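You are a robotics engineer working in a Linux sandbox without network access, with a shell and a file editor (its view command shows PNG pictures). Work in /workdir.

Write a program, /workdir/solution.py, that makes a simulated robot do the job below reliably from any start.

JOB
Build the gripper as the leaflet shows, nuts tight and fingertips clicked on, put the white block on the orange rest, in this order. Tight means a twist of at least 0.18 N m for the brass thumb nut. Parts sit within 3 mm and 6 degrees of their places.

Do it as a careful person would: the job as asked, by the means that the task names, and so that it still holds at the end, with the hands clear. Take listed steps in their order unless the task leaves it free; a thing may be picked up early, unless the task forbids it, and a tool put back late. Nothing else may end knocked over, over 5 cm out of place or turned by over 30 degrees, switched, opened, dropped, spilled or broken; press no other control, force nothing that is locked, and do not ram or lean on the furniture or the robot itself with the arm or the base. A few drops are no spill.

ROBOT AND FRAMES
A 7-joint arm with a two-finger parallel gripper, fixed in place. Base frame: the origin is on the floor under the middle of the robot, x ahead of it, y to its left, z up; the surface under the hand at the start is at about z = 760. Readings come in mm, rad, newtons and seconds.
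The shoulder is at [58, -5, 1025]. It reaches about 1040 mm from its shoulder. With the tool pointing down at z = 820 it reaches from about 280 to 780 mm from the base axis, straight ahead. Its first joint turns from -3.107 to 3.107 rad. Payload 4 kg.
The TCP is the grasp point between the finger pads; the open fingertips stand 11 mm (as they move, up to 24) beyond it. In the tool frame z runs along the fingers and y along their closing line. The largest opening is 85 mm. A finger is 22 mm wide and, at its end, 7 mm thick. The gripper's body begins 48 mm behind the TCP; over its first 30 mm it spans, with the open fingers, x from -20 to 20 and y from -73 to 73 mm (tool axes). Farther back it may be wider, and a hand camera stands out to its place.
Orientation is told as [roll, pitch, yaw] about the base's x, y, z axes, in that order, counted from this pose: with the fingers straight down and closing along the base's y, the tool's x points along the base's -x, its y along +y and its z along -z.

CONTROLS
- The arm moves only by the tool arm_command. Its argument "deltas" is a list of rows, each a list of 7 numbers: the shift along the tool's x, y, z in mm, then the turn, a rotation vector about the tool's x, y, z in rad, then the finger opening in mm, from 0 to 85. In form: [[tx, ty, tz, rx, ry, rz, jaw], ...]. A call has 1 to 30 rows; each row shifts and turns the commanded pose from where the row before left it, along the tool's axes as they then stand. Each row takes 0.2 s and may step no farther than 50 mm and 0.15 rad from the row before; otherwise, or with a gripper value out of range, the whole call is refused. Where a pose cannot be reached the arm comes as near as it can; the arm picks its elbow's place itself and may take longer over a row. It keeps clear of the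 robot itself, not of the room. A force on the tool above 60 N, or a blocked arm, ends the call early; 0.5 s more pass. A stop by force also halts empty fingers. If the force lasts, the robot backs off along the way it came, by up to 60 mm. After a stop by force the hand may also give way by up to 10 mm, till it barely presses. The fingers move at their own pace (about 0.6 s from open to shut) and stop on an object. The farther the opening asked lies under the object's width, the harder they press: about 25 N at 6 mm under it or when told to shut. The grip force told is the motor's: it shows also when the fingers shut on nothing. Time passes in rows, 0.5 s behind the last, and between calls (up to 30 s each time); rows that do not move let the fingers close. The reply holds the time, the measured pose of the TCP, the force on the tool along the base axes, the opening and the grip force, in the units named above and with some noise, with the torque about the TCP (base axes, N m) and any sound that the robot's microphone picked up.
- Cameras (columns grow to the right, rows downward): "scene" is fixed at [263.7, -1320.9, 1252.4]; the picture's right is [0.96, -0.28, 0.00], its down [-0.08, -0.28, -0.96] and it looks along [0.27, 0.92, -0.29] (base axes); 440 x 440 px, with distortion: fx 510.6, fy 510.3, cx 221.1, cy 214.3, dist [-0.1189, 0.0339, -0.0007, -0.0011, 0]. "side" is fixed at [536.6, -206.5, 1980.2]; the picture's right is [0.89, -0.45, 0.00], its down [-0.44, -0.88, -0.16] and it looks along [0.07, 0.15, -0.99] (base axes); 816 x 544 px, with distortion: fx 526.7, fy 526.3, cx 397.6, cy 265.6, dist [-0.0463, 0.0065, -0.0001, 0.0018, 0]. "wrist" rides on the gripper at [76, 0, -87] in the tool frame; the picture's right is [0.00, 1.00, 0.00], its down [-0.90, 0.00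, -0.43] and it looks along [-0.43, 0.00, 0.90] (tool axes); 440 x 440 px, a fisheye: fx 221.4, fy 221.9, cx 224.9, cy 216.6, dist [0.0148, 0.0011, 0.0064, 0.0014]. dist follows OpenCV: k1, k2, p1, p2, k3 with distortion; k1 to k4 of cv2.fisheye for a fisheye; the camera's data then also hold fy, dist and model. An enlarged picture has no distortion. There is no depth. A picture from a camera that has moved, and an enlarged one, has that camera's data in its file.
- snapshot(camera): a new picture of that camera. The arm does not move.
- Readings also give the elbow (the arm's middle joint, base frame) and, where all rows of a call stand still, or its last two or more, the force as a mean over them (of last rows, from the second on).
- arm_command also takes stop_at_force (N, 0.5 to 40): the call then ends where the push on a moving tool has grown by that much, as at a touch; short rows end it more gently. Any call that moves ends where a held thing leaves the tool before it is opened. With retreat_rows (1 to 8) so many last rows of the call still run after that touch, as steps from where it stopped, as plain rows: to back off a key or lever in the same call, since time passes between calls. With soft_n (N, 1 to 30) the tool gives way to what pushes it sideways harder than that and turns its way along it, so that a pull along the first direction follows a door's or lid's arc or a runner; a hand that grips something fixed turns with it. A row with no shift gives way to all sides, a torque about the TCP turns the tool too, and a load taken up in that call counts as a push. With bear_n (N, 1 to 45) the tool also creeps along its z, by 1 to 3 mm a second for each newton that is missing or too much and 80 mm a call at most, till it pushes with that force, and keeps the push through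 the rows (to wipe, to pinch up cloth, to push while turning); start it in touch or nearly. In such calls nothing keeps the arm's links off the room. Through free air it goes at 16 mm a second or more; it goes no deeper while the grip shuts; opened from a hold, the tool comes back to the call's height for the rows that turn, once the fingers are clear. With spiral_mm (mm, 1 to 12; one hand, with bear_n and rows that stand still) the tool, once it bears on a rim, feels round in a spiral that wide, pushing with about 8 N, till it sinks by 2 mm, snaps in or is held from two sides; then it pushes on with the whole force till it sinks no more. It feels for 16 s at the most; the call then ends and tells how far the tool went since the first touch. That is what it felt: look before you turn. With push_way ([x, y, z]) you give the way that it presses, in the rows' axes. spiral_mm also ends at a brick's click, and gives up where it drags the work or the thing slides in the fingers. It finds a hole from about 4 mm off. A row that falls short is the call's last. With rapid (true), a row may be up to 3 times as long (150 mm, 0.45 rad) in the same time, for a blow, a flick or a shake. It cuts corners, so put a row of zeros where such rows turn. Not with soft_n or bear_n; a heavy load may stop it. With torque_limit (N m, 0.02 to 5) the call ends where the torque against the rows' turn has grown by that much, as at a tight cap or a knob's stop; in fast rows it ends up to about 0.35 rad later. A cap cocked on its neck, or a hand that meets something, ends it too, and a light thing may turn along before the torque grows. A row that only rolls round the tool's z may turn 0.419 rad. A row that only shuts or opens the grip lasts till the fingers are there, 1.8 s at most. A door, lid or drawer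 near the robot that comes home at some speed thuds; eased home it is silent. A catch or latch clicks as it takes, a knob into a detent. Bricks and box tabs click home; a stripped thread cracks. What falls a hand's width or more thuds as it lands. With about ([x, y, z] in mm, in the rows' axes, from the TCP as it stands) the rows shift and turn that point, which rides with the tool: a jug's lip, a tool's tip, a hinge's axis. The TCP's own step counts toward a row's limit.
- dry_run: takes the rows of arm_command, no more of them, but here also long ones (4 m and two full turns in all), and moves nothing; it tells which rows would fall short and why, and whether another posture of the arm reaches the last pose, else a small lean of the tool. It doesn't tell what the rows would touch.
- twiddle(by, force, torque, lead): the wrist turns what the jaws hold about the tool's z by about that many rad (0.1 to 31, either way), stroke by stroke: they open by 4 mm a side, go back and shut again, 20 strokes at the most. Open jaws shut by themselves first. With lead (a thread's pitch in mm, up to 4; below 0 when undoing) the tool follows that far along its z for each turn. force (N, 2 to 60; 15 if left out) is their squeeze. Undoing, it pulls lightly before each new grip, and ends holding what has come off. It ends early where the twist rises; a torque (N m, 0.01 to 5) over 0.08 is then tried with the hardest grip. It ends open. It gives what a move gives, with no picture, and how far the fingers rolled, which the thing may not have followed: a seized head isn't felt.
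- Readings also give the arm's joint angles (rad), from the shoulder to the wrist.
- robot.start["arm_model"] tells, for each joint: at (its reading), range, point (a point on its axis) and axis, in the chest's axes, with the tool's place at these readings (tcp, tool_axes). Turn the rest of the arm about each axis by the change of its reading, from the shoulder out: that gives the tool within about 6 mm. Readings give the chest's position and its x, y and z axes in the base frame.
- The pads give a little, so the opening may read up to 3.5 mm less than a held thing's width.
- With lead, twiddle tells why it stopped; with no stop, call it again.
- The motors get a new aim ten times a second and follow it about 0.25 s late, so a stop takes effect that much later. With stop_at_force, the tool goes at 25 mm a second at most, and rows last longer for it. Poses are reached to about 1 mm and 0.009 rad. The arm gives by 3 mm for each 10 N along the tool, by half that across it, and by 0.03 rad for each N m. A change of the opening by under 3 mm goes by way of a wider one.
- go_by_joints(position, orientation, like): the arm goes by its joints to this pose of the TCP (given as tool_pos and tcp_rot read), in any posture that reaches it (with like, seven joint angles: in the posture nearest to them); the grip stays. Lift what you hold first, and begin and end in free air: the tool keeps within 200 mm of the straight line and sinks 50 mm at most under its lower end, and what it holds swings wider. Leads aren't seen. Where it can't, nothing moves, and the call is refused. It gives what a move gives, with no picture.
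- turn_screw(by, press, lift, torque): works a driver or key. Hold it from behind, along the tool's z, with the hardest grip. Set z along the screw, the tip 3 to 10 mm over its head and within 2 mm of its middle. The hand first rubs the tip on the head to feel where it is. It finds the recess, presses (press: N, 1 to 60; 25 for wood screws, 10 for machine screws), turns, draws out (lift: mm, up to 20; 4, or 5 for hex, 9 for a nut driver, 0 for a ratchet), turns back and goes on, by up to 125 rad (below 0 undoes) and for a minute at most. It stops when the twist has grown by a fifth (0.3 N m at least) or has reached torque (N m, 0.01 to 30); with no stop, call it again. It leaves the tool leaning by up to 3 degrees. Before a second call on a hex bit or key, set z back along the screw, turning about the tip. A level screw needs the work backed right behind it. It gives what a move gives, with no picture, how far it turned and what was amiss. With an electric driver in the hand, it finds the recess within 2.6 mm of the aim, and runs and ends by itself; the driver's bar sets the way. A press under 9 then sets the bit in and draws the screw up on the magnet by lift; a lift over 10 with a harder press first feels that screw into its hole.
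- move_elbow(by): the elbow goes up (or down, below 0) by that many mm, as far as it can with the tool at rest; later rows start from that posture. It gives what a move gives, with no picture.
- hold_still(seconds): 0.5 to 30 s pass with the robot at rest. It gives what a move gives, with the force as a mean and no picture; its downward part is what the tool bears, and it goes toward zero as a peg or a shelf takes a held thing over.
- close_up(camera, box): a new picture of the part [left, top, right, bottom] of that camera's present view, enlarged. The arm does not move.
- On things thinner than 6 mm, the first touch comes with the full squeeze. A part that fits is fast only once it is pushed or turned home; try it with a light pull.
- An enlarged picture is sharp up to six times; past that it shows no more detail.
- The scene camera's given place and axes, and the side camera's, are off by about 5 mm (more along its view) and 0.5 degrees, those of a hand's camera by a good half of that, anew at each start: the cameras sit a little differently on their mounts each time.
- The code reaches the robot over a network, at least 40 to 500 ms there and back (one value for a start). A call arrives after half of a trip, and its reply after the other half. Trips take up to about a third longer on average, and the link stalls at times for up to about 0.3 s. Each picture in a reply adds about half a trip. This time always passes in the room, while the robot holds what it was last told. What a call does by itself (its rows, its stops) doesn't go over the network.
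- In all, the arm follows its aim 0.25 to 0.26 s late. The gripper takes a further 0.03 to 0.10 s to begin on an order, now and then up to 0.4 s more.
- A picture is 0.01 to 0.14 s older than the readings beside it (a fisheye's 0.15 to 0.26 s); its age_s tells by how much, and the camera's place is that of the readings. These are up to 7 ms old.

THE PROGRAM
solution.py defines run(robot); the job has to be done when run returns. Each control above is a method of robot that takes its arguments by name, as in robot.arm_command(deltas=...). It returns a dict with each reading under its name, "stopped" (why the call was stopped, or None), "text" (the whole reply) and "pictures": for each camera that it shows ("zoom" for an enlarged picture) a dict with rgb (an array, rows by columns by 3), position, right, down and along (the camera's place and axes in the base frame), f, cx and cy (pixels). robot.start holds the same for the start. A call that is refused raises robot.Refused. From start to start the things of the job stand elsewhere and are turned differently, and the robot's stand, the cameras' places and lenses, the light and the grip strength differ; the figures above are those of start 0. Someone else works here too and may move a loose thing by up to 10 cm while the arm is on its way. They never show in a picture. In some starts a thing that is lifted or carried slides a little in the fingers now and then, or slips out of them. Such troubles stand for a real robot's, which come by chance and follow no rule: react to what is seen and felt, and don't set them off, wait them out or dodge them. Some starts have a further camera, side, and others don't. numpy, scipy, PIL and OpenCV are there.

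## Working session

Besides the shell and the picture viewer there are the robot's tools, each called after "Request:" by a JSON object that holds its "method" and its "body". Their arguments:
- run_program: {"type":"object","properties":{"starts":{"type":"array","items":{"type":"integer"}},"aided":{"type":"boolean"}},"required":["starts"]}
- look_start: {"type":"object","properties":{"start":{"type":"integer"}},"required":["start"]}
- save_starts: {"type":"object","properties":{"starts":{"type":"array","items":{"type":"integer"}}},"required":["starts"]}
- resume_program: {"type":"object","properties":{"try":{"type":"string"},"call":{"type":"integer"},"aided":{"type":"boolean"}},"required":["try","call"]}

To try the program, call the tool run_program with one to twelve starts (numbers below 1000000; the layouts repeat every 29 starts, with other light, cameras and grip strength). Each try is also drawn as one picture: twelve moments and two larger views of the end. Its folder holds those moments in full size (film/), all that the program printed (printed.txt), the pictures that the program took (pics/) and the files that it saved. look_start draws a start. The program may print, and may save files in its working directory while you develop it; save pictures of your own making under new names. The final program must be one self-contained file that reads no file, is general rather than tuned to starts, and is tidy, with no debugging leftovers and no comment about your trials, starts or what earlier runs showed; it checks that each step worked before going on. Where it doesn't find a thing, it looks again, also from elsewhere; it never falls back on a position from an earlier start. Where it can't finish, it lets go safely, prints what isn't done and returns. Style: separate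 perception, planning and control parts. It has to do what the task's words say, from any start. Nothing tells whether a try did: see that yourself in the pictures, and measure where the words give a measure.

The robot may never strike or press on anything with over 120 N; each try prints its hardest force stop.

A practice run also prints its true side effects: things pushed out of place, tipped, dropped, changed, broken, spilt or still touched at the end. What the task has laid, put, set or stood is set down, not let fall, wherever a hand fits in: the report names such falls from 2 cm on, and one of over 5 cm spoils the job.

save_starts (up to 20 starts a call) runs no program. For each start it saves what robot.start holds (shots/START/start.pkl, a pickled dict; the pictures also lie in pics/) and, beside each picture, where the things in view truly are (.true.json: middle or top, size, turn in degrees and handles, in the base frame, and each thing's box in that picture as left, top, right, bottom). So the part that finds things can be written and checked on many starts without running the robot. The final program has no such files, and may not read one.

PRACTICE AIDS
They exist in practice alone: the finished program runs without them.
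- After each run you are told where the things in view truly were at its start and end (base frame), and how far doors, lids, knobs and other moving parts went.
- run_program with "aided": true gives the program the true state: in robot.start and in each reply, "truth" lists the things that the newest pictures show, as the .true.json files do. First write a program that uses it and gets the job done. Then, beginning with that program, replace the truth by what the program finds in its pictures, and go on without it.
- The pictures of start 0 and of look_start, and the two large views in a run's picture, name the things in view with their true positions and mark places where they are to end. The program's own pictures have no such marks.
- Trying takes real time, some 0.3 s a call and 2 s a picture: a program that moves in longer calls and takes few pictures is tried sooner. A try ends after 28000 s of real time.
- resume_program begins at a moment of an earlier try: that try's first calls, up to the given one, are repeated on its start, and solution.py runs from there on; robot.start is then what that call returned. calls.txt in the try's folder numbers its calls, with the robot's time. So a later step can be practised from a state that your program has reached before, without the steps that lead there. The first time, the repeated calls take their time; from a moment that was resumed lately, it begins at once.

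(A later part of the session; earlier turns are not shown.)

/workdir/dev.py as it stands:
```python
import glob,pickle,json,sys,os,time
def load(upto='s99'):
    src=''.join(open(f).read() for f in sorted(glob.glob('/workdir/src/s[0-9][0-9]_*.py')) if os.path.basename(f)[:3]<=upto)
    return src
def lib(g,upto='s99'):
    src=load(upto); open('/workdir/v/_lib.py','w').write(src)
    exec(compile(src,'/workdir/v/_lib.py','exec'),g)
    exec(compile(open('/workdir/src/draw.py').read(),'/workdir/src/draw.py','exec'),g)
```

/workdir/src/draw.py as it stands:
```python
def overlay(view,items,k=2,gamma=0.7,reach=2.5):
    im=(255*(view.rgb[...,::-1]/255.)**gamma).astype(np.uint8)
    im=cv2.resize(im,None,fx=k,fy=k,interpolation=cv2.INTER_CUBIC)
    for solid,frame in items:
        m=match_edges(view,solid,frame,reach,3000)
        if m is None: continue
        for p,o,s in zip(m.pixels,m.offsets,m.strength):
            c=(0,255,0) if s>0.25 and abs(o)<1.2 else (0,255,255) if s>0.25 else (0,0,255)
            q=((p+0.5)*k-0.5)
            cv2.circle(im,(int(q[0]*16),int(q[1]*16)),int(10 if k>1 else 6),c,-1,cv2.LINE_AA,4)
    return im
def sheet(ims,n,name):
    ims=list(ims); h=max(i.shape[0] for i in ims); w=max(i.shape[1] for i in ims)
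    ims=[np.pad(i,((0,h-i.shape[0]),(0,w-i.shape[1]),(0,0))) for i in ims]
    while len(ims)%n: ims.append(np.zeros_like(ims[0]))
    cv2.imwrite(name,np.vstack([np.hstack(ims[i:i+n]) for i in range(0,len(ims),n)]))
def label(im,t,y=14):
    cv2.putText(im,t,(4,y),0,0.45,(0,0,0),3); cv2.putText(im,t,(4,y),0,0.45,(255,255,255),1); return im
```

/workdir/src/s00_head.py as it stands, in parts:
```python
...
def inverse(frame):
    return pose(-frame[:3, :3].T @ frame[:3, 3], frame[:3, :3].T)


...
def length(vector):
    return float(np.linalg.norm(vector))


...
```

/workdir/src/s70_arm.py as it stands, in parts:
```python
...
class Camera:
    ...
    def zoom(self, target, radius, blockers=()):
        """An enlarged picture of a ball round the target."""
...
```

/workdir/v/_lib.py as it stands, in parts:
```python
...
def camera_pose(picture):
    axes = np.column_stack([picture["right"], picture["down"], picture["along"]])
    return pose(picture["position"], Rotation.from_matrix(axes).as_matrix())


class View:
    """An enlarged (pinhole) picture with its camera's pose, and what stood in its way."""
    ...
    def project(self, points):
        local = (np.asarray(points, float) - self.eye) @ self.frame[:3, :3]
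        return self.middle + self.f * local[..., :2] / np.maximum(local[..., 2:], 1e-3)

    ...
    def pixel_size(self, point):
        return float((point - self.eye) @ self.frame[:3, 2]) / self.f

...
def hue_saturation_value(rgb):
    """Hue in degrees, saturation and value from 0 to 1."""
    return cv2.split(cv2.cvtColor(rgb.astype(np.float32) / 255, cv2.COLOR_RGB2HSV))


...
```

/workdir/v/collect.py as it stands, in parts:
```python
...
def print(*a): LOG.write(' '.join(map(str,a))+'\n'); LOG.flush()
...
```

Request:
{"method": "run_program", "body": {"starts": [0,4,5,6,9,12,15,17,19,20,22,24], "aided": true}}

```text
start 0: the program ran to its end; ended at 219 s after 151 calls; force stops 0; side effects: none; picture: runs/014_start0/film.png
truly, at the start (base frame, mm): gripper jig middle [498.0, 33.0, 802.0], turned -89.0 degrees; gripper servo middle [429.0, 505.0, 789.0], turned 96.0 degrees; gear arm middle [628.0, 506.0, 777.0], turned -131.0 degrees; finger link middle [503.0, 425.0, 780.0], turned 46.0 degrees; gripper finger middle [597.0, -211.0, 778.0], turned -90.0 degrees; nylon spacer middle [662.0, -366.0, 768.0], turned -95.0 degrees; gear arm middle [565.0, 304.0, 780.0], turned -1.0 degrees; finger link middle [519.0, 514.0, 770.0], turned -170.0 degrees; gripper finger middle [392.0, -240.0, 768.0], turned -102.0 degrees; nylon spacer middle [493.0, -329.0, 780.0], turned 179.0 degrees; gear cover middle [586.0, -502.0, 764.0], turned 168.0 degrees; fingertip middle [458.0, -428.0, 769.0], turned -36.0 degrees; brass thumb nut middle [432.0, 378.0, 777.0], turned 23.0 degrees; fingertip middle [571.0, -339.0, 778.0], turned -175.0 degrees; brass thumb nut middle [643.0, 238.0, 772.0], turned -123.0 degrees; white block middle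 [797.0, 169.0, 883.0]
truly, at the end (base frame, mm): gripper jig middle [498.0, 33.0, 802.0], turned -89.0 degrees; gripper servo middle [429.0, 505.0, 789.0], turned 96.0 degrees; gear arm middle [628.0, 506.0, 777.0], turned -131.0 degrees; finger link middle [503.0, 425.0, 780.0], turned 46.0 degrees; gripper finger middle [597.0, -211.0, 778.0], turned -90.0 degrees; nylon spacer middle [662.0, -366.0, 768.0], turned -95.0 degrees; gear arm middle [565.0, 304.0, 780.0], turned -1.0 degrees; finger link middle [519.0, 514.0, 770.0], turned -170.0 degrees; gripper finger middle [392.0, -240.0, 768.0], turned -102.0 degrees; nylon spacer middle [493.0, -329.0, 780.0], turned 179.0 degrees; gear cover middle [586.0, -502.0, 764.0], turned 168.0 degrees; fingertip middle [458.0, -428.0, 769.0], turned -36.0 degrees; brass thumb nut middle [432.0, 378.0, 777.0], turned 23.0 degrees; fingertip middle [571.0, -339.0, 778.0], turned -175.0 degrees; brass thumb nut middle [643.0, 238.0, 772.0], turned -123.0 degrees; white block middle [797.0, 169.0, 883.0]

start 4: the program ran to its end; ended at 271 s after 151 calls; force stops 0; side effects: none; picture: runs/014_start4/film.png
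truly, at the start (base frame, mm): gripper jig middle [496.0, 100.0, 802.0], turned -91.0 degrees; gripper servo middle [462.0, 580.0, 783.0], turned 75.0 degrees; gear arm middle [561.0, 401.0, 780.0], turned -77.0 degrees; finger link middle [458.0, 430.0, 780.0], turned 33.0 degrees; gripper finger middle [579.0, -139.0, 778.0], turned 86.0 degrees; nylon spacer middle [573.0, -381.0, 770.0], turned 12.0 degrees; gear arm middle [417.0, 335.0, 780.0], turned -65.0 degrees; finger link middle [564.0, 299.0, 780.0], turned -171.0 degrees; gripper finger middle [414.0, -114.0, 778.0], turned 38.0 degrees; nylon spacer middle [543.0, -267.0, 780.0], turned 67.0 degrees; gear cover middle [398.0, -374.0, 770.0], turned -173.0 degrees; fingertip middle [508.0, -379.0, 771.0], turned 9.0 degrees; brass thumb nut middle [584.0, 496.0, 777.0], turned -161.0 degrees; fingertip middle [549.0, -421.0, 769.0], turned 85.0 degrees; brass thumb nut middle [358.0, 106.0, 767.0], turned -9.0 degrees; white block middle [754.0, 226.0, 883.0]
truly, at the end (base frame, mm): gripper jig middle [496.0, 100.0, 802.0], turned -91.0 degrees; gripper servo middle [462.0, 580.0, 783.0], turned 75.0 degrees; gear arm middle [561.0, 401.0, 780.0], turned -77.0 degrees; finger link middle [458.0, 430.0, 780.0], turned 33.0 degrees; gripper finger middle [579.0, -139.0, 778.0], turned 86.0 degrees; nylon spacer middle [573.0, -381.0, 770.0], turned 12.0 degrees; gear arm middle [417.0, 335.0, 780.0], turned -65.0 degrees; finger link middle [564.0, 299.0, 780.0], turned -171.0 degrees; gripper finger middle [414.0, -114.0, 778.0], turned 38.0 degrees; nylon spacer middle [543.0, -267.0, 780.0], turned 67.0 degrees; gear cover middle [398.0, -374.0, 770.0], turned -173.0 degrees; fingertip middle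 [508.0, -379.0, 771.0], turned 9.0 degrees; brass thumb nut middle [584.0, 496.0, 777.0], turned -161.0 degrees; fingertip middle [549.0, -421.0, 769.0], turned 85.0 degrees; brass thumb nut middle [358.0, 106.0, 767.0], turned -9.0 degrees; white block middle [754.0, 226.0, 883.0]

start 5: the program ran to its end; ended at 223 s after 151 calls; force stops 0; side effects: none; picture: runs/014_start5/film.png
truly, at the start (base frame, mm): gripper jig middle [333.0, -268.0, 802.0], turned -134.0 degrees; gripper servo middle [608.0, 21.0, 793.0], turned 142.0 degrees; gear arm middle [535.0, -69.0, 780.0], turned -118.0 degrees; finger link middle [596.0, -117.0, 776.0], turned 98.0 degrees; gripper finger middle [109.0, -425.0, 778.0], turned -70.0 degrees; nylon spacer middle [33.0, -670.0, 770.0], turned 169.0 degrees; gear arm middle [709.0, 37.0, 770.0], turned 154.0 degrees; finger link middle [596.0, 143.0, 770.0], turned 10.0 degrees; gripper finger middle [-21.0, -404.0, 774.0], turned -136.0 degrees; nylon spacer middle [129.0, -566.0, 780.0], turned 153.0 degrees; gear cover middle [-90.0, -542.0, 770.0], turned 163.0 degrees; fingertip middle [266.0, -156.0, 769.0], turned 125.0 degrees; brass thumb nut middle [147.0, -211.0, 767.0], turned 69.0 degrees; fingertip middle [89.0, -279.0, 769.0], turned -87.0 degrees; brass thumb nut middle [544.0, -163.0, 773.0], turned -131.0 degrees; white block middle [573.0, -321.0, 883.0]
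truly, at the end (base frame, mm): gripper jig middle [333.0, -268.0, 802.0], turned -134.0 degrees; gripper servo middle [608.0, 21.0, 793.0], turned 142.0 degrees; gear arm middle [535.0, -69.0, 780.0], turned -118.0 degrees; finger link middle [596.0, -117.0, 776.0], turned 98.0 degrees; gripper finger middle [109.0, -425.0, 778.0], turned -70.0 degrees; nylon spacer middle [33.0, -670.0, 770.0], turned 169.0 degrees; gear arm middle [709.0, 37.0, 770.0], turned 154.0 degrees; finger link middle [596.0, 143.0, 770.0], turned 10.0 degrees; gripper finger middle [-21.0, -404.0, 774.0], turned -136.0 degrees; nylon spacer middle [129.0, -566.0, 780.0], turned 153.0 degrees; gear cover middle [-90.0, -542.0, 770.0], turned 163.0 degrees; fingertip middle [266.0, -156.0, 769.0], turned 125.0 degrees; brass thumb nut middle [147.0, -211.0, 767.0], turned 69.0 degrees; fingertip middle [89.0, -279.0, 769.0], turned -87.0 degrees; brass thumb nut middle [544.0, -163.0, 773.0], turned -131.0 degrees; white block middle [573.0, -321.0, 883.0]

start 6: the program crashed; ended at 11 s after 3 calls; force stops 0; side effects: none; picture: runs/014_start6/film.png
truly, at the start (base frame, mm): gripper jig middle [515.0, 140.0, 802.0], turned -90.0 degrees; gripper servo middle [635.0, 533.0, 770.0], turned 98.0 degrees; gear arm middle [600.0, 390.0, 777.0], turned 135.0 degrees; finger link middle [369.0, 553.0, 779.0], turned -25.0 degrees; gripper finger middle [362.0, -56.0, 774.0], turned 110.0 degrees; nylon spacer middle [572.0, -353.0, 770.0], turned 65.0 degrees; gear arm middle [487.0, 513.0, 780.0], turned 95.0 degrees; finger link middle [404.0, 288.0, 770.0], turned -113.0 degrees; gripper finger middle [489.0, -326.0, 768.0], turned 168.0 degrees; nylon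 spacer middle [456.0, -156.0, 780.0], turned -162.0 degrees; gear cover middle [428.0, -232.0, 774.0], turned 90.0 degrees; fingertip middle [507.0, -230.0, 778.0], turned 83.0 degrees; brass thumb nut middle [490.0, 385.0, 777.0], turned 44.0 degrees; fingertip middle [389.0, 40.0, 769.0], turned -120.0 degrees; brass thumb nut middle [592.0, 604.0, 767.0], turned 63.0 degrees; white block middle [752.0, 274.0, 883.0]
truly, at the end (base frame, mm): gripper jig middle [515.0, 140.0, 802.0], turned -90.0 degrees; gripper servo middle [635.0, 533.0, 770.0], turned 98.0 degrees; gear arm middle [600.0, 390.0, 777.0], turned 135.0 degrees; finger link middle [369.0, 553.0, 779.0], turned -25.0 degrees; gripper finger middle [362.0, -56.0, 774.0], turned 110.0 degrees; nylon spacer middle [572.0, -353.0, 770.0], turned 65.0 degrees; gear arm middle [487.0, 513.0, 780.0], turned 95.0 degrees; finger link middle [404.0, 288.0, 770.0], turned -113.0 degrees; gripper finger middle [489.0, -326.0, 768.0], turned 168.0 degrees; nylon spacer middle [456.0, -156.0, 780.0], turned -162.0 degrees; gear cover middle [428.0, -232.0, 774.0], turned 90.0 degrees; fingertip middle [507.0, -230.0, 778.0], turned 83.0 degrees; brass thumb nut middle [490.0, 385.0, 777.0], turned 44.0 degrees; fingertip middle [389.0, 40.0, 769.0], turned -120.0 degrees; brass thumb nut middle [592.0, 604.0, 767.0], turned 63.0 degrees; white block middle [752.0, 274.0, 883.0]
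Traceback (most recent call last):
  File "solution.py", line 936, in run
    out=[]; arm,cam,jig=setup(robot,out); R=arm.reach
                        ~~~~~^^^^^^^^^^^
  File "solution.py", line 912, in setup
    rest=orange_rests(v.rgb,v.project,TABLE_Z)[0][1]
         ~~~~~~~~~~~~~~~~~~~~~~~~~~~~~~~~~~~~~^^^
IndexError: list index out of range

start 9: the program ran to its end; ended at 206 s after 152 calls; force stops 0; side effects: none; picture: runs/014_start9/film.png
truly, at the start (base frame, mm): gripper jig middle [477.0, 322.0, 802.0], turned -45.0 degrees; gripper servo middle [257.0, 600.0, 793.0], turned -64.0 degrees; gear arm middle [299.0, 387.0, 778.0], turned -135.0 degrees; finger link middle [143.0, 691.0, 770.0], turned -48.0 degrees; gripper finger middle [787.0, 140.0, 776.0], turned -136.0 degrees; nylon spacer middle [789.0, -39.0, 768.0], turned -137.0 degrees; gear arm middle [249.0, 474.0, 780.0], turned -48.0 degrees; finger link middle [76.0, 589.0, 770.0], turned 74.0 degrees; gripper finger middle [670.0, 152.0, 778.0], turned 132.0 degrees; nylon spacer middle [666.0, 247.0, 770.0], turned -128.0 degrees; gear cover middle [679.0, -3.0, 774.0], turned 135.0 degrees; fingertip middle [859.0, 52.0, 773.0], turned 68.0 degrees; brass thumb nut middle [404.0, 509.0, 770.0], turned -124.0 degrees; fingertip middle [445.0, 204.0, 769.0], turned 169.0 degrees; brass thumb nut middle [347.0, 532.0, 777.0], turned -173.0 degrees; white block middle [537.0, 588.0, 883.0]
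truly, at the end (base frame, mm): gripper jig middle [477.0, 322.0, 802.0], turned -45.0 degrees; gripper servo middle [257.0, 600.0, 793.0], turned -64.0 degrees; gear arm middle [299.0, 387.0, 778.0], turned -135.0 degrees; finger link middle [143.0, 691.0, 770.0], turned -48.0 degrees; gripper finger middle [787.0, 140.0, 776.0], turned -136.0 degrees; nylon spacer middle [789.0, -39.0, 768.0], turned -137.0 degrees; gear arm middle [249.0, 474.0, 780.0], turned -48.0 degrees; finger link middle [76.0, 589.0, 770.0], turned 74.0 degrees; gripper finger middle [629.0, 98.0, 778.0], turned 163.0 degrees; nylon spacer middle [666.0, 247.0, 770.0], turned -128.0 degrees; gear cover middle [679.0, -3.0, 774.0], turned 135.0 degrees; fingertip middle [859.0, 52.0, 773.0], turned 68.0 degrees; brass thumb nut middle [404.0, 509.0, 770.0], turned -124.0 degrees; fingertip middle [445.0, 204.0, 769.0], turned 169.0 degrees; brass thumb nut middle [347.0, 532.0, 777.0], turned -173.0 degrees; white block middle [537.0, 588.0, 883.0]

start 12: the program crashed; ended at 10 s after 3 calls; force stops 0; side effects: none; picture: runs/014_start12/film.png
truly, at the start (base frame, mm): gripper jig middle [413.0, 74.0, 802.0], turned -88.0 degrees; gripper servo middle [338.0, 387.0, 793.0], turned -108.0 degrees; gear arm middle [277.0, 135.0, 770.0], turned 51.0 degrees; finger link middle [249.0, 402.0, 770.0], turned -85.0 degrees; gripper finger middle [441.0, -175.0, 778.0], turned -83.0 degrees; nylon spacer middle [438.0, -299.0, 780.0], turned -29.0 degrees; gear arm middle [351.0, 608.0, 776.0], turned -158.0 degrees; finger link middle [400.0, 461.0, 780.0], turned -12.0 degrees; gripper finger middle [367.0, -185.0, 778.0], turned -83.0 degrees; nylon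 spacer middle [461.0, -428.0, 770.0], turned 159.0 degrees; gear cover middle [302.0, -359.0, 774.0], turned 155.0 degrees; fingertip middle [300.0, 49.0, 769.0], turned -157.0 degrees; brass thumb nut middle [487.0, 391.0, 773.0], turned 79.0 degrees; fingertip middle [282.0, -150.0, 778.0], turned -21.0 degrees; brass thumb nut middle [461.0, 495.0, 777.0], turned -49.0 degrees; white block middle [682.0, 220.0, 883.0]
truly, at the end (base frame, mm): gripper jig middle [413.0, 74.0, 802.0], turned -88.0 degrees; gripper servo middle [338.0, 387.0, 793.0], turned -108.0 degrees; gear arm middle [277.0, 135.0, 770.0], turned 51.0 degrees; finger link middle [249.0, 402.0, 770.0], turned -85.0 degrees; gripper finger middle [441.0, -175.0, 778.0], turned -83.0 degrees; nylon spacer middle [438.0, -299.0, 780.0], turned -29.0 degrees; gear arm middle [351.0, 608.0, 776.0], turned -158.0 degrees; finger link middle [400.0, 461.0, 780.0], turned -12.0 degrees; gripper finger middle [367.0, -185.0, 778.0], turned -83.0 degrees; nylon spacer middle [461.0, -428.0, 770.0], turned 159.0 degrees; gear cover middle [302.0, -359.0, 774.0], turned 155.0 degrees; fingertip middle [300.0, 49.0, 769.0], turned -157.0 degrees; brass thumb nut middle [487.0, 391.0, 773.0], turned 79.0 degrees; fingertip middle [282.0, -150.0, 778.0], turned -21.0 degrees; brass thumb nut middle [461.0, 495.0, 777.0], turned -49.0 degrees; white block middle [682.0, 220.0, 883.0]
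Traceback (most recent call last):
  File "solution.py", line 936, in run
    out=[]; arm,cam,jig=setup(robot,out); R=arm.reach
                        ~~~~~^^^^^^^^^^^
  File "solution.py", line 912, in setup
    rest=orange_rests(v.rgb,v.project,TABLE_Z)[0][1]
         ~~~~~~~~~~~~~~~~~~~~~~~~~~~~~~~~~~~~~^^^
IndexError: list index out of range

start 15: the program crashed; ended at 10 s after 3 calls; force stops 0; side effects: none; picture: runs/014_start15/film.png
truly, at the start (base frame, mm): gripper jig middle [415.0, 90.0, 802.0], turned -90.0 degrees; gripper servo middle [517.0, 468.0, 770.0], turned 109.0 degrees; gear arm middle [502.0, 547.0, 770.0], turned -78.0 degrees; finger link middle [268.0, 542.0, 770.0], turned -120.0 degrees; gripper finger middle [427.0, -169.0, 778.0], turned -86.0 degrees; nylon spacer middle [361.0, -93.0, 770.0], turned -155.0 degrees; gear arm middle [279.0, 234.0, 776.0], turned -107.0 degrees; finger link middle [376.0, 535.0, 780.0], turned 92.0 degrees; gripper finger middle [241.0, -65.0, 768.0], turned -50.0 degrees; nylon spacer middle [262.0, -389.0, 770.0], turned 66.0 degrees; gear cover middle [328.0, -245.0, 774.0], turned 24.0 degrees; fingertip middle [481.0, -252.0, 773.0], turned -86.0 degrees; brass thumb nut middle [415.0, 305.0, 777.0], turned -102.0 degrees; fingertip middle [268.0, 90.0, 769.0], turned -5.0 degrees; brass thumb nut middle [263.0, 462.0, 769.0], turned 146.0 degrees; white block middle [699.0, 216.0, 883.0]
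truly, at the end (base frame, mm): gripper jig middle [415.0, 90.0, 802.0], turned -90.0 degrees; gripper servo middle [517.0, 468.0, 770.0], turned 109.0 degrees; gear arm middle [502.0, 547.0, 770.0], turned -78.0 degrees; finger link middle [268.0, 542.0, 770.0], turned -120.0 degrees; gripper finger middle [427.0, -169.0, 778.0], turned -86.0 degrees; nylon spacer middle [361.0, -93.0, 770.0], turned -155.0 degrees; gear arm middle [279.0, 234.0, 776.0], turned -107.0 degrees; finger link middle [376.0, 535.0, 780.0], turned 92.0 degrees; gripper finger middle [241.0, -65.0, 768.0], turned -50.0 degrees; nylon spacer middle [262.0, -389.0, 770.0], turned 66.0 degrees; gear cover middle [328.0, -245.0, 774.0], turned 24.0 degrees; fingertip middle [481.0, -252.0, 773.0], turned -86.0 degrees; brass thumb nut middle [415.0, 305.0, 777.0], turned -102.0 degrees; fingertip middle [268.0, 90.0, 769.0], turned -5.0 degrees; brass thumb nut middle [263.0, 462.0, 769.0], turned 146.0 degrees; white block middle [699.0, 216.0, 883.0]
Traceback (most recent call last):
  File "solution.py", line 936, in run
    out=[]; arm,cam,jig=setup(robot,out); R=arm.reach
                        ~~~~~^^^^^^^^^^^
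  File "solution.py", line 912, in setup
    rest=orange_rests(v.rgb,v.project,TABLE_Z)[0][1]
         ~~~~~~~~~~~~~~~~~~~~~~~~~~~~~~~~~~~~~^^^
IndexError: list index out of range

start 17: the program crashed; ended at 10 s after 3 calls; force stops 0; side effects: none; picture: runs/014_start17/film.png
truly, at the start (base frame, mm): gripper jig middle [522.0, 45.0, 802.0], turned -92.0 degrees; gripper servo middle [470.0, 285.0, 793.0], turned 54.0 degrees; gear arm middle [374.0, 307.0, 781.0], turned -21.0 degrees; finger link middle [439.0, 469.0, 780.0], turned 113.0 degrees; gripper finger middle [341.0, -290.0, 768.0], turned 103.0 degrees; nylon spacer middle [604.0, -428.0, 770.0], turned -83.0 degrees; gear arm middle [599.0, 459.0, 770.0], turned 102.0 degrees; finger link middle [508.0, 529.0, 770.0], turned -39.0 degrees; gripper finger middle [362.0, 18.0, 768.0], turned -118.0 degrees; nylon spacer middle [503.0, -115.0, 768.0], turned 5.0 degrees; gear cover middle [414.0, -425.0, 772.0], turned 1.0 degrees; fingertip middle [506.0, -435.0, 771.0], turned 167.0 degrees; brass thumb nut middle [409.0, 183.0, 767.0], turned 99.0 degrees; fingertip middle [492.0, -187.0, 778.0], turned 96.0 degrees; brass thumb nut middle [404.0, 113.0, 767.0], turned 157.0 degrees; white block middle [723.0, 168.0, 883.0]
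truly, at the end (base frame, mm): gripper jig middle [522.0, 45.0, 802.0], turned -92.0 degrees; gripper servo middle [470.0, 285.0, 793.0], turned 54.0 degrees; gear arm middle [374.0, 307.0, 781.0], turned -21.0 degrees; finger link middle [439.0, 469.0, 780.0], turned 113.0 degrees; gripper finger middle [341.0, -290.0, 768.0], turned 103.0 degrees; nylon spacer middle [604.0, -428.0, 770.0], turned -83.0 degrees; gear arm middle [599.0, 459.0, 770.0], turned 102.0 degrees; finger link middle [508.0, 529.0, 770.0], turned -39.0 degrees; gripper finger middle [362.0, 18.0, 768.0], turned -118.0 degrees; nylon spacer middle [503.0, -115.0, 768.0], turned 5.0 degrees; gear cover middle [414.0, -425.0, 772.0], turned 1.0 degrees; fingertip middle [506.0, -435.0, 771.0], turned 167.0 degrees; brass thumb nut middle [409.0, 183.0, 767.0], turned 99.0 degrees; fingertip middle [492.0, -187.0, 778.0], turned 96.0 degrees; brass thumb nut middle [404.0, 113.0, 767.0], turned 157.0 degrees; white block middle [723.0, 168.0, 883.0]
Traceback (most recent call last):
  File "solution.py", line 936, in run
    out=[]; arm,cam,jig=setup(robot,out); R=arm.reach
                        ~~~~~^^^^^^^^^^^
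  File "solution.py", line 912, in setup
    rest=orange_rests(v.rgb,v.project,TABLE_Z)[0][1]
         ~~~~~~~~~~~~~~~~~~~~~~~~~~~~~~~~~~~~~^^^
IndexError: list index out of range

start 19: the program ran to its end; ended at 219 s after 151 calls; force stops 0; side effects: none; picture: runs/014_start19/film.png
truly, at the start (base frame, mm): gripper jig middle [466.0, 78.0, 802.0], turned -94.0 degrees; gripper servo middle [313.0, 445.0, 770.0], turned -63.0 degrees; gear arm middle [356.0, 568.0, 770.0], turned 107.0 degrees; finger link middle [468.0, 523.0, 780.0], turned 117.0 degrees; gripper finger middle [513.0, -242.0, 778.0], turned 58.0 degrees; nylon spacer middle [300.0, -250.0, 770.0], turned -141.0 degrees; gear arm middle [434.0, 349.0, 780.0], turned -90.0 degrees; finger link middle [506.0, 246.0, 766.0], turned 3.0 degrees; gripper finger middle [518.0, -376.0, 768.0], turned -178.0 degrees; nylon spacer middle [373.0, -401.0, 770.0], turned -110.0 degrees; gear cover middle [378.0, -282.0, 774.0], turned 90.0 degrees; fingertip middle [326.0, -53.0, 769.0], turned -176.0 degrees; brass thumb nut middle [342.0, 191.0, 767.0], turned 55.0 degrees; fingertip middle [360.0, -177.0, 778.0], turned -135.0 degrees; brass thumb nut middle [297.0, 336.0, 767.0], turned -33.0 degrees; white block middle [708.0, 227.0, 883.0]
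truly, at the end (base frame, mm): gripper jig middle [466.0, 78.0, 802.0], turned -94.0 degrees; gripper servo middle [313.0, 445.0, 770.0], turned -63.0 degrees; gear arm middle [356.0, 568.0, 770.0], turned 107.0 degrees; finger link middle [468.0, 523.0, 780.0], turned 117.0 degrees; gripper finger middle [513.0, -242.0, 778.0], turned 58.0 degrees; nylon spacer middle [300.0, -250.0, 770.0], turned -141.0 degrees; gear arm middle [434.0, 349.0, 780.0], turned -90.0 degrees; finger link middle [506.0, 246.0, 766.0], turned 3.0 degrees; gripper finger middle [518.0, -376.0, 768.0], turned -178.0 degrees; nylon spacer middle [373.0, -401.0, 770.0], turned -110.0 degrees; gear cover middle [378.0, -282.0, 774.0], turned 90.0 degrees; fingertip middle [326.0, -53.0, 769.0], turned -176.0 degrees; brass thumb nut middle [342.0, 191.0, 767.0], turned 55.0 degrees; fingertip middle [360.0, -177.0, 778.0], turned -135.0 degrees; brass thumb nut middle [297.0, 336.0, 767.0], turned -33.0 degrees; white block middle [708.0, 227.0, 883.0]

start 20: the program ran to its end; ended at 195 s after 151 calls; force stops 0; side effects: none; picture: runs/014_start20/film.png
truly, at the start (base frame, mm): gripper jig middle [560.0, 73.0, 802.0], turned -91.0 degrees; gripper servo middle [455.0, 271.0, 793.0], turned 174.0 degrees; gear arm middle [498.0, 588.0, 770.0], turned 163.0 degrees; finger link middle [412.0, 491.0, 778.0], turned -6.0 degrees; gripper finger middle [597.0, -161.0, 778.0], turned -90.0 degrees; nylon spacer middle [593.0, -387.0, 770.0], turned -173.0 degrees; gear arm middle [522.0, 288.0, 780.0], turned 110.0 degrees; finger link middle [636.0, 566.0, 766.0], turned -56.0 degrees; gripper finger middle [523.0, -161.0, 778.0], turned -90.0 degrees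; nylon spacer middle [395.0, -238.0, 770.0], turned -178.0 degrees; gear cover middle [475.0, -393.0, 770.0], turned 156.0 degrees; fingertip middle [403.0, -98.0, 769.0], turned 24.0 degrees; brass thumb nut middle [444.0, 15.0, 767.0], turned 80.0 degrees; fingertip middle [516.0, -283.0, 778.0], turned -145.0 degrees; brass thumb nut middle [441.0, 160.0, 767.0], turned 125.0 degrees; white block middle [798.0, 210.0, 883.0]
truly, at the end (base frame, mm): gripper jig middle [560.0, 73.0, 802.0], turned -91.0 degrees; gripper servo middle [455.0, 271.0, 793.0], turned 174.0 degrees; gear arm middle [498.0, 588.0, 770.0], turned 163.0 degrees; finger link middle [412.0, 491.0, 778.0], turned -6.0 degrees; gripper finger middle [597.0, -161.0, 778.0], turned -90.0 degrees; nylon spacer middle [593.0, -387.0, 770.0], turned -173.0 degrees; gear arm middle [522.0, 288.0, 780.0], turned 110.0 degrees; finger link middle [636.0, 566.0, 766.0], turned -56.0 degrees; gripper finger middle [523.0, -161.0, 778.0], turned -90.0 degrees; nylon spacer middle [395.0, -238.0, 770.0], turned -178.0 degrees; gear cover middle [475.0, -393.0, 770.0], turned 156.0 degrees; fingertip middle [403.0, -98.0, 769.0], turned 24.0 degrees; brass thumb nut middle [444.0, 15.0, 767.0], turned 80.0 degrees; fingertip middle [516.0, -283.0, 778.0], turned -145.0 degrees; brass thumb nut middle [441.0, 160.0, 767.0], turned 125.0 degrees; white block middle [798.0, 210.0, 883.0]

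start 22: the program ran to its end; ended at 237 s after 151 calls; force stops 0; side effects: none; picture: runs/014_start22/film.png
truly, at the start (base frame, mm): gripper jig middle [420.0, 204.0, 802.0], turned -91.0 degrees; gripper servo middle [456.0, 633.0, 793.0], turned 11.0 degrees; gear arm middle [487.0, 435.0, 780.0], turned -140.0 degrees; finger link middle [277.0, 662.0, 766.0], turned -173.0 degrees; gripper finger middle [345.0, -205.0, 778.0], turned 159.0 degrees; nylon spacer middle [392.0, -285.0, 770.0], turned 72.0 degrees; gear arm middle [347.0, 424.0, 780.0], turned 90.0 degrees; finger link middle [255.0, 342.0, 770.0], turned -134.0 degrees; gripper finger middle [373.0, -61.0, 778.0], turned -90.0 degrees; nylon spacer middle [496.0, -102.0, 770.0], turned 147.0 degrees; gear cover middle [495.0, -308.0, 769.0], turned -70.0 degrees; fingertip middle [501.0, -192.0, 774.0], turned 159.0 degrees; brass thumb nut middle [276.0, 523.0, 777.0], turned 148.0 degrees; fingertip middle [251.0, 200.0, 769.0], turned 143.0 degrees; brass thumb nut middle [370.0, 550.0, 777.0], turned -149.0 degrees; white block middle [703.0, 332.0, 883.0]
truly, at the end (base frame, mm): gripper jig middle [420.0, 204.0, 802.0], turned -91.0 degrees; gripper servo middle [456.0, 633.0, 793.0], turned 11.0 degrees; gear arm middle [487.0, 435.0, 780.0], turned -140.0 degrees; finger link middle [277.0, 662.0, 766.0], turned -173.0 degrees; gripper finger middle [345.0, -205.0, 778.0], turned 159.0 degrees; nylon spacer middle [392.0, -285.0, 770.0], turned 72.0 degrees; gear arm middle [347.0, 424.0, 780.0], turned 90.0 degrees; finger link middle [255.0, 342.0, 770.0], turned -134.0 degrees; gripper finger middle [373.0, -61.0, 778.0], turned -90.0 degrees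; nylon spacer middle [496.0, -102.0, 770.0], turned 147.0 degrees; gear cover middle [495.0, -308.0, 769.0], turned -70.0 degrees; fingertip middle [501.0, -192.0, 774.0], turned 159.0 degrees; brass thumb nut middle [276.0, 523.0, 777.0], turned 148.0 degrees; fingertip middle [251.0, 200.0, 769.0], turned 143.0 degrees; brass thumb nut middle [370.0, 550.0, 777.0], turned -149.0 degrees; white block middle [703.0, 332.0, 883.0]

start 24: the program crashed; ended at 9 s after 3 calls; force stops 0; side effects: none; picture: runs/014_start24/film.png
truly, at the start (base frame, mm): gripper jig middle [518.0, 78.0, 802.0], turned -95.0 degrees; gripper servo middle [535.0, 283.0, 793.0], turned -101.0 degrees; gear arm middle [600.0, 314.0, 770.0], turned -102.0 degrees; finger link middle [367.0, 259.0, 770.0], turned -18.0 degrees; gripper finger middle [598.0, -356.0, 778.0], turned -99.0 degrees; nylon spacer middle [351.0, -292.0, 770.0], turned 170.0 degrees; gear arm middle [403.0, 579.0, 770.0], turned -158.0 degrees; finger link middle [385.0, 467.0, 780.0], turned 41.0 degrees; gripper finger middle [481.0, -165.0, 778.0], turned -89.0 degrees; nylon spacer middle [532.0, -388.0, 768.0], turned -9.0 degrees; gear cover middle [437.0, -287.0, 774.0], turned 91.0 degrees; fingertip middle [518.0, -281.0, 778.0], turned 101.0 degrees; brass thumb nut middle [390.0, 182.0, 767.0], turned 73.0 degrees; fingertip middle [583.0, -253.0, 778.0], turned 160.0 degrees; brass thumb nut middle [534.0, 402.0, 777.0], turned -117.0 degrees; white block middle [747.0, 209.0, 883.0]
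truly, at the end (base frame, mm): gripper jig middle [518.0, 78.0, 802.0], turned -95.0 degrees; gripper servo middle [535.0, 283.0, 793.0], turned -101.0 degrees; gear arm middle [600.0, 314.0, 770.0], turned -102.0 degrees; finger link middle [367.0, 259.0, 770.0], turned -18.0 degrees; gripper finger middle [598.0, -356.0, 778.0], turned -99.0 degrees; nylon spacer middle [351.0, -292.0, 770.0], turned 170.0 degrees; gear arm middle [403.0, 579.0, 770.0], turned -158.0 degrees; finger link middle [385.0, 467.0, 780.0], turned 41.0 degrees; gripper finger middle [481.0, -165.0, 778.0], turned -89.0 degrees; nylon spacer middle [532.0, -388.0, 768.0], turned -9.0 degrees; gear cover middle [437.0, -287.0, 774.0], turned 91.0 degrees; fingertip middle [518.0, -281.0, 778.0], turned 101.0 degrees; brass thumb nut middle [390.0, 182.0, 767.0], turned 73.0 degrees; fingertip middle [583.0, -253.0, 778.0], turned 160.0 degrees; brass thumb nut middle [534.0, 402.0, 777.0], turned -117.0 degrees; white block middle [747.0, 209.0, 883.0]
Traceback (most recent call last):
  File "solution.py", line 936, in run
    out=[]; arm,cam,jig=setup(robot,out); R=arm.reach
                        ~~~~~^^^^^^^^^^^
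  File "solution.py", line 912, in setup
    rest=orange_rests(v.rgb,v.project,TABLE_Z)[0][1]
         ~~~~~~~~~~~~~~~~~~~~~~~~~~~~~~~~~~~~~^^^
IndexError: list index out of range
```

```bash
cd /workdir; grep -E "^(fail|touch|rough|clock|[a-z ]+\[.*no view)" runs/014*/log.txt | cut -c1-170 | grep -v "clock [0-9.]*$"
```

```text
runs/014_start0/log.txt:rough 0.7089890257338829 [505.12  36.89 760.73] -89.44653137457534
runs/014_start0/log.txt:touch 760.1 [ 0.2 -1.1  0.2] 0.1
runs/014_start0/log.txt:clock 218.8 169.58355855941772
runs/014_start19/log.txt:rough 0.6867687178635679 [466.2   79.52 757.61] -93.43535851497572
runs/014_start19/log.txt:touch 760.1 [0.1 0.4 0.7] 0.0
runs/014_start19/log.txt:clock 219.0 165.69048070907593
runs/014_start20/log.txt:rough 0.7352420939542531 [558.19  76.03 755.67] -90.97160678351715
runs/014_start20/log.txt:touch 760.2 [-1.5 -0.4  0.2] 0.1
runs/014_start20/log.txt:clock 195.0 163.73284244537354
runs/014_start22/log.txt:rough 0.6758471283222365 [422.28 201.23 760.11] -91.10157636934501
runs/014_start22/log.txt:touch 760.0 [-1.1 -0.4  0.5] 0.0
runs/014_start22/log.txt:clock 236.2 175.60008025169373
runs/014_start4/log.txt:rough 0.7001099002745983 [498.26 103.38 757.99] -91.33347872187086
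runs/014_start4/log.txt:touch 760.3 [-0.1 -0.3 -0.2] 0.0
runs/014_start4/log.txt:clock 270.4 190.6183533668518
runs/014_start5/log.txt:rough 0.6392564505246652 [ 337.05 -267.14  760.94] -134.35859215437685
runs/014_start5/log.txt:touch 760.1 [ 0.4 -1.  -0.4] 0.3
runs/014_start5/log.txt:clock 223.1 172.87409019470215
runs/014_start9/log.txt:rough 0.7152262079704897 [476.56 321.43 756.72] -45.088441818955815
runs/014_start9/log.txt:touch 760.3 [-0.8 -0.3 -0.2] 0.2
runs/014_start9/log.txt:clock 205.4 162.54757356643677
```

```bash
cd /workdir && cat > v/t4.py <<'E'
import dev,glob; dev.lib(globals())
ims=[]
for s in (6,12,15,17,24,0):
    im=cv2.imread(sorted(glob.glob(f'runs/014_start{s}/pics/*zoom.png'))[0]); ims.append(im)
    h,sa,v=hue_saturation_value(im[...,::-1].copy()); m=(h>5)&(h<45)&(sa>0.4)&(v>0.5)
    n,lab,st,c=cv2.connectedComponentsWithStats(m.astype(np.uint8))
    for i in np.argsort(-st[1:,4])[:2]+1: print(s,st[i],[np.percentile(a[lab==i],(5,50,95)).round(2) for a in (h,sa,v)])
sheet(ims,3,'v/a.png')
E
./py v/t4.py
```

```text
6 [ 231  225  197   61 5128] [array([37.61, 38.73, 39.56]), array([0.41, 0.45, 0.48]), array([0.56, 0.72, 0.8 ])]
6 [  66  210  142   69 5065] [array([37.06, 38.57, 39.49]), array([0.43, 0.46, 0.48]), array([0.55, 0.64, 0.69])]
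12 [ 258  214  182   56 6096] [array([31.38, 32.66, 33.57]), array([0.41, 0.47, 0.5 ]), array([0.57, 0.75, 0.84])]
12 [  83  222  121   47 2895] [array([32.  , 33.25, 34.19]), array([0.42, 0.47, 0.49]), array([0.6 , 0.7 , 0.76])]
15 [  81  220  103   52 3138] [array([36.16, 37.85, 39.4 ]), array([0.43, 0.47, 0.51]), array([0.51, 0.58, 0.7 ])]
15 [201 168  47  13 502] [array([29.24, 30.3 , 33.33]), array([0.42, 0.48, 0.51]), array([0.93, 0.95, 0.95])]
17 [ 292  210  148   71 4748] [array([34.55, 36.46, 37.5 ]), array([0.41, 0.44, 0.47]), array([0.56, 0.74, 0.87])]
17 [  93  229   80   41 1971] [array([35.24, 36.67, 37.67]), array([0.41, 0.45, 0.47]), array([0.56, 0.67, 0.89])]
24 [198 162  49  17 506] [array([31.8 , 33.96, 34.98]), array([0.41, 0.43, 0.45]), array([0.91, 1.  , 1.  ])]
24 [399  89  27  23 259] [array([23.07, 32.59, 36.1 ]), array([0.42, 0.5 , 0.75]), array([0.6 , 0.98, 1.  ])]
0 [ 283  182  157   78 3720] [array([39.  , 40.11, 41.19]), array([0.4 , 0.42, 0.46]), array([0.52, 0.64, 0.82])]
0 [  83  212   96   55 1974] [array([38.49, 39.69, 41.25]), array([0.4 , 0.42, 0.43]), array([0.51, 0.55, 0.6 ])]
```

View /workdir/v/a.png

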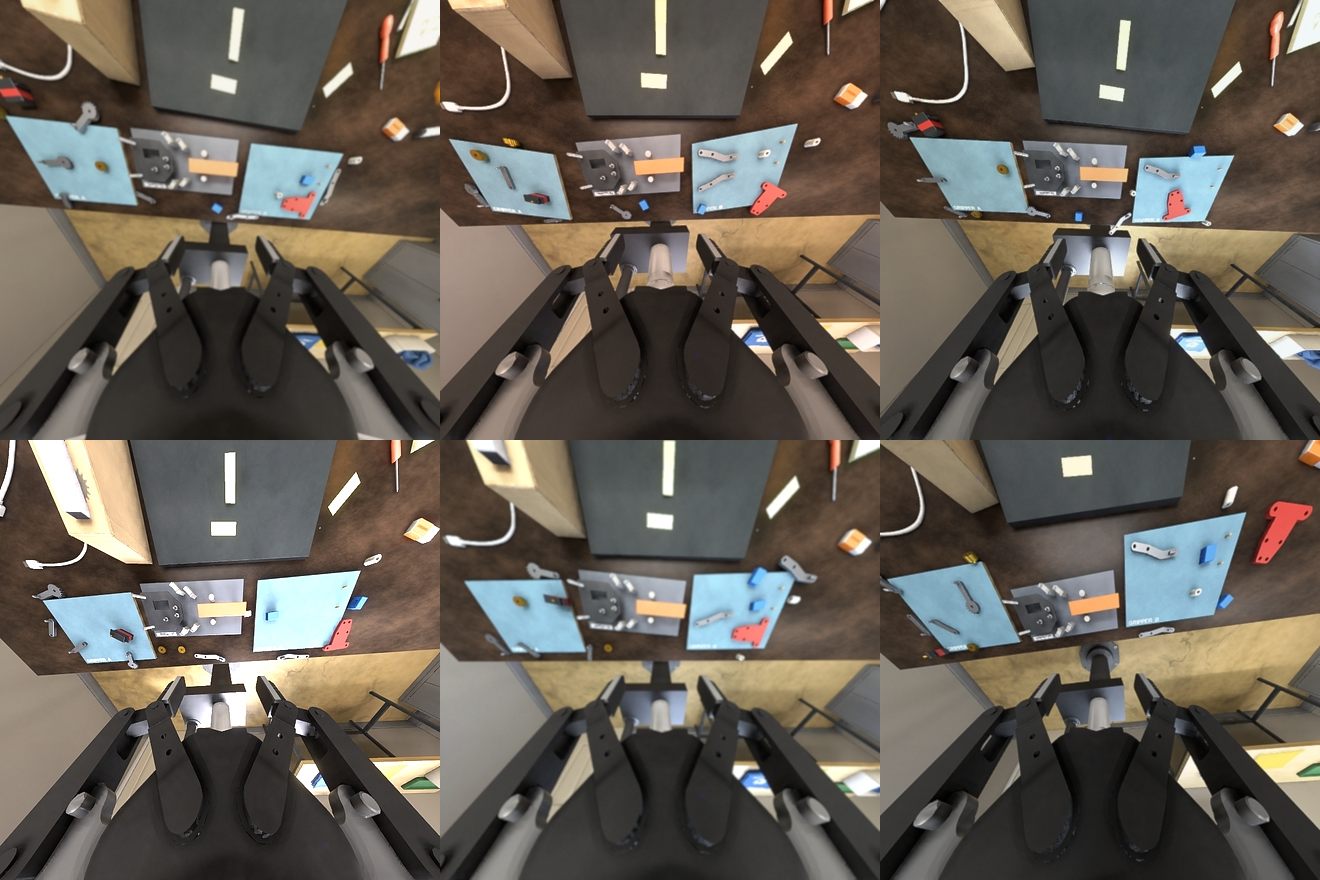

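```bash
cd /workdir && cat > v/t4.py <<'E'
import dev,glob,pickle; dev.lib(globals())
np.set_printoptions(precision=2,suppress=True,linewidth=200)
D=pickle.load(open('runs/014_start19/shots.pkl','rb'))
for z in D['shots'][:18]:
    print(z['tag'] if isinstance(z['tag'],str) else z['tag'][1],z['rgb'].shape,round(z['f']),round(z['cx']),round(z['cy']),(inverse(z['tool'])@camera_pose(z))[:3,2])
sheet([z['rgb'][...,::-1] for z in D['shots'][6:18]],4,'v/a.png')
E
./py v/t4.py
```

```text
jig (440, 440, 3) 103 220 220 [-0.43  0.    0.9 ]
cal (440, 440, 3) 260 217 425 [-0.43 -0.    0.9 ]
cal (440, 440, 3) 486 220 235 [-0.43 -0.    0.9 ]
cal (440, 440, 3) 385 220 274 [-0.43  0.    0.9 ]
cal (440, 440, 3) 257 220 421 [-0.43 -0.    0.9 ]
cal (440, 440, 3) 486 217 238 [-0.43 -0.    0.9 ]
tile (440, 440, 3) 228 222 391 [-0.43  0.    0.9 ]
tile (440, 440, 3) 228 224 392 [-0.43  0.    0.9 ]
tile (440, 440, 3) 228 222 391 [-0.43  0.    0.9 ]
tile (440, 440, 3) 228 222 391 [-0.43  0.    0.9 ]
tile (440, 440, 3) 228 222 391 [-0.43  0.    0.9 ]
tile (440, 440, 3) 228 222 391 [-0.43  0.    0.9 ]
tile (440, 440, 3) 228 222 391 [-0.43  0.    0.9 ]
tile (440, 440, 3) 228 222 391 [-0.43  0.    0.9 ]
nylon spacer (440, 440, 3) 608 227 728 [-0.43  0.    0.9 ]
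nylon spacer (440, 440, 3) 1059 78 228 [-0.43  0.    0.9 ]
nylon spacer (440, 440, 3) 606 235 727 [-0.43  0.    0.9 ]
nylon spacer (440, 440, 3) 1057 73 233 [-0.43  0.    0.9 ]
```

View /workdir/v/a.png

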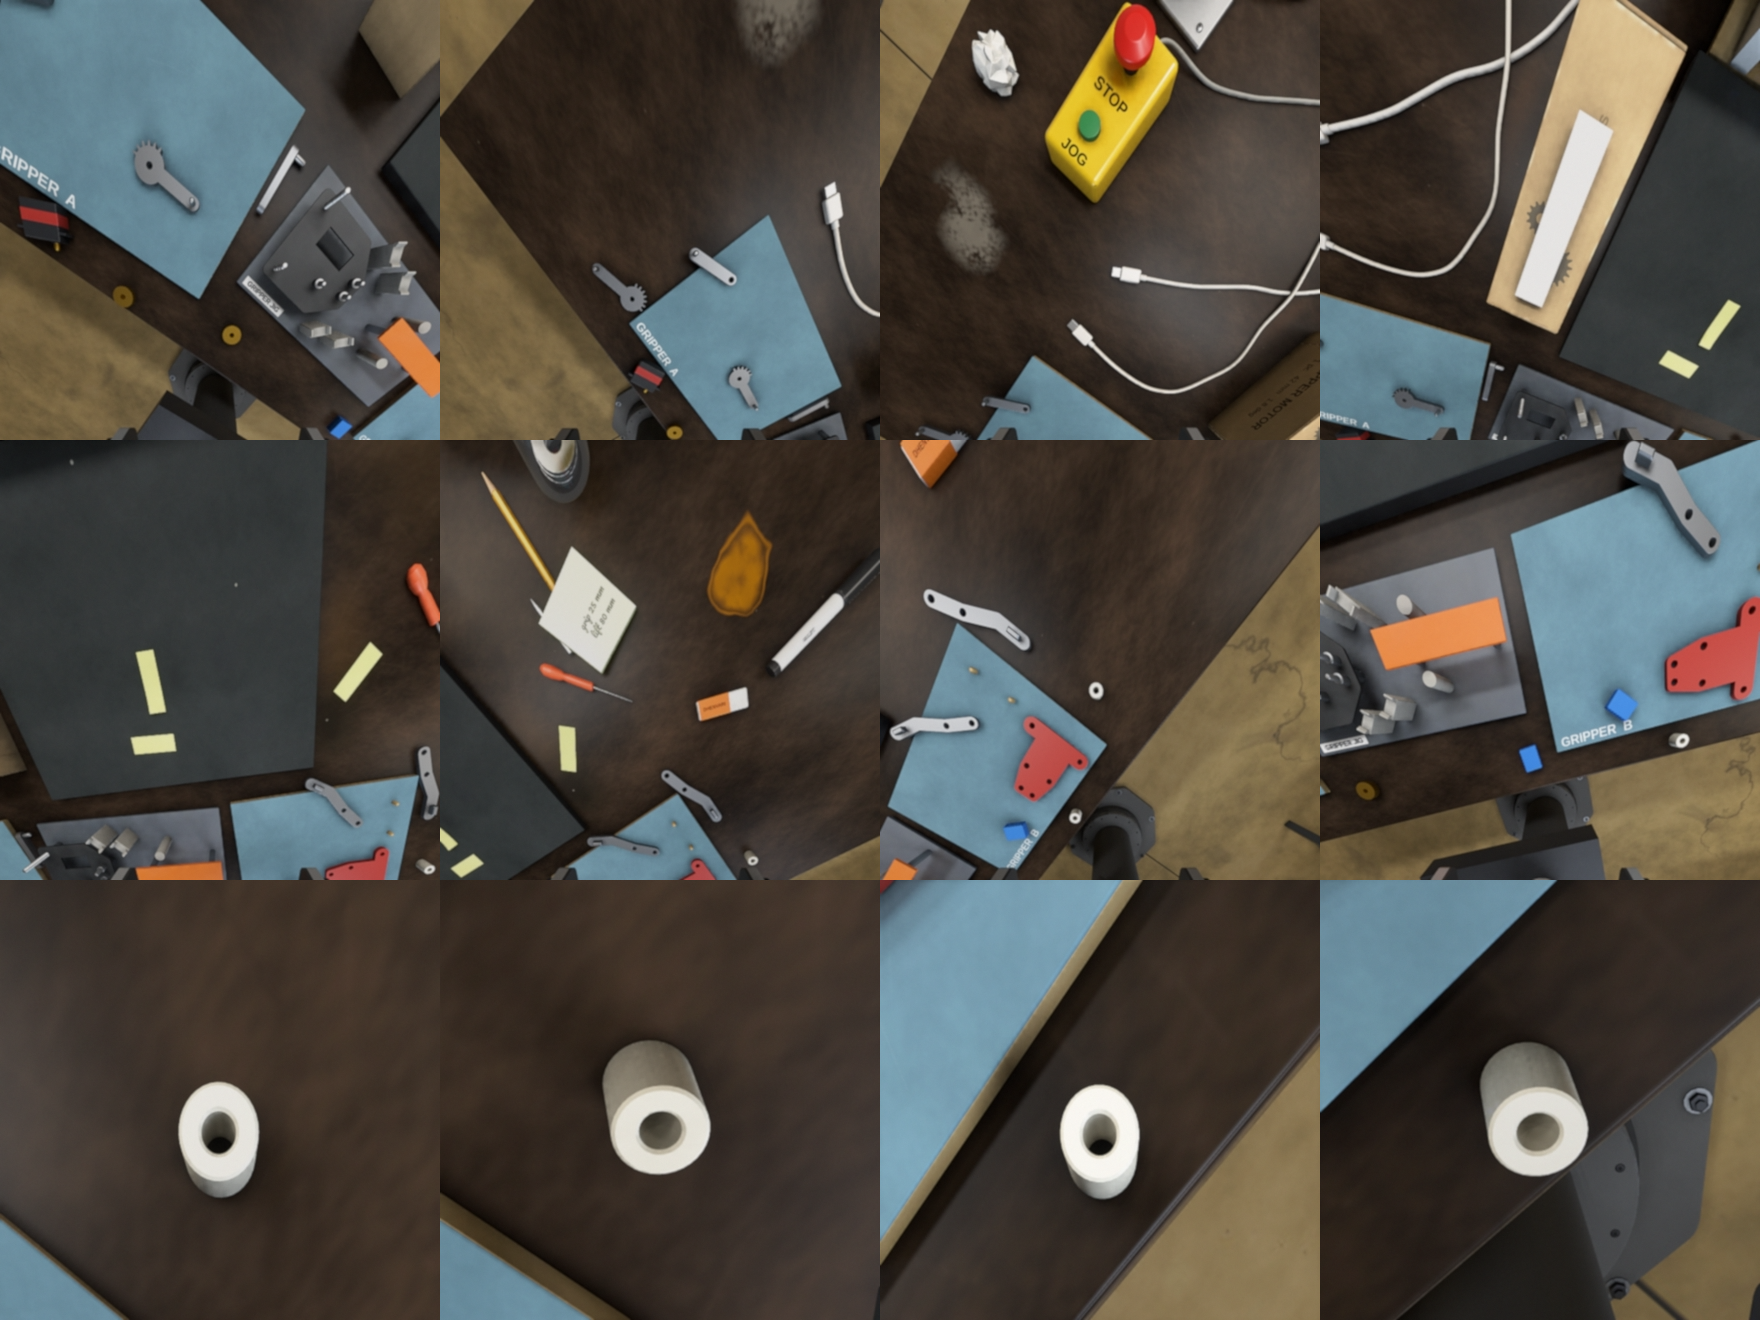

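```bash
cd /workdir && cat > v/t4.py <<'E'
import dev,glob,pickle; dev.lib(globals())
ims=[]
for f in ['runs/012_start16']+sorted(glob.glob('runs/014_*')):
    try: D=pickle.load(open(f+'/shots.pkl','rb'))
    except: continue
    for z in D['shots']:
        if z['tag'][0]=='near':
            t=[t for t in D['truth'] if t['name']==z['tag'][1] and np.allclose(t['centre'],z['tag'][2])][0]
            if t.get('tilt',0)>40 and 'spacer' not in t['name'] and 'link' not in t['name']:
                v=View(z,D['mount']); p=v.project(z['tag'][2]).astype(int); h=int(1.5*length(t['size'])/2/v.pixel_size(z['tag'][2]))
                im=cv2.getRectSubPix(z['rgb'][...,::-1].copy(),(2*h,2*h),tuple(map(float,p)))
                im=(255*(cv2.resize(im,(380,380),interpolation=cv2.INTER_CUBIC)/255.)**0.7).astype(np.uint8)
                ims.append(label(im,f"{f[-7:]} {t['name']} {t['tilt']}"))
sheet(ims,4,'v/a.png')
E
./py v/t4.py
```

```text
(no output)
```

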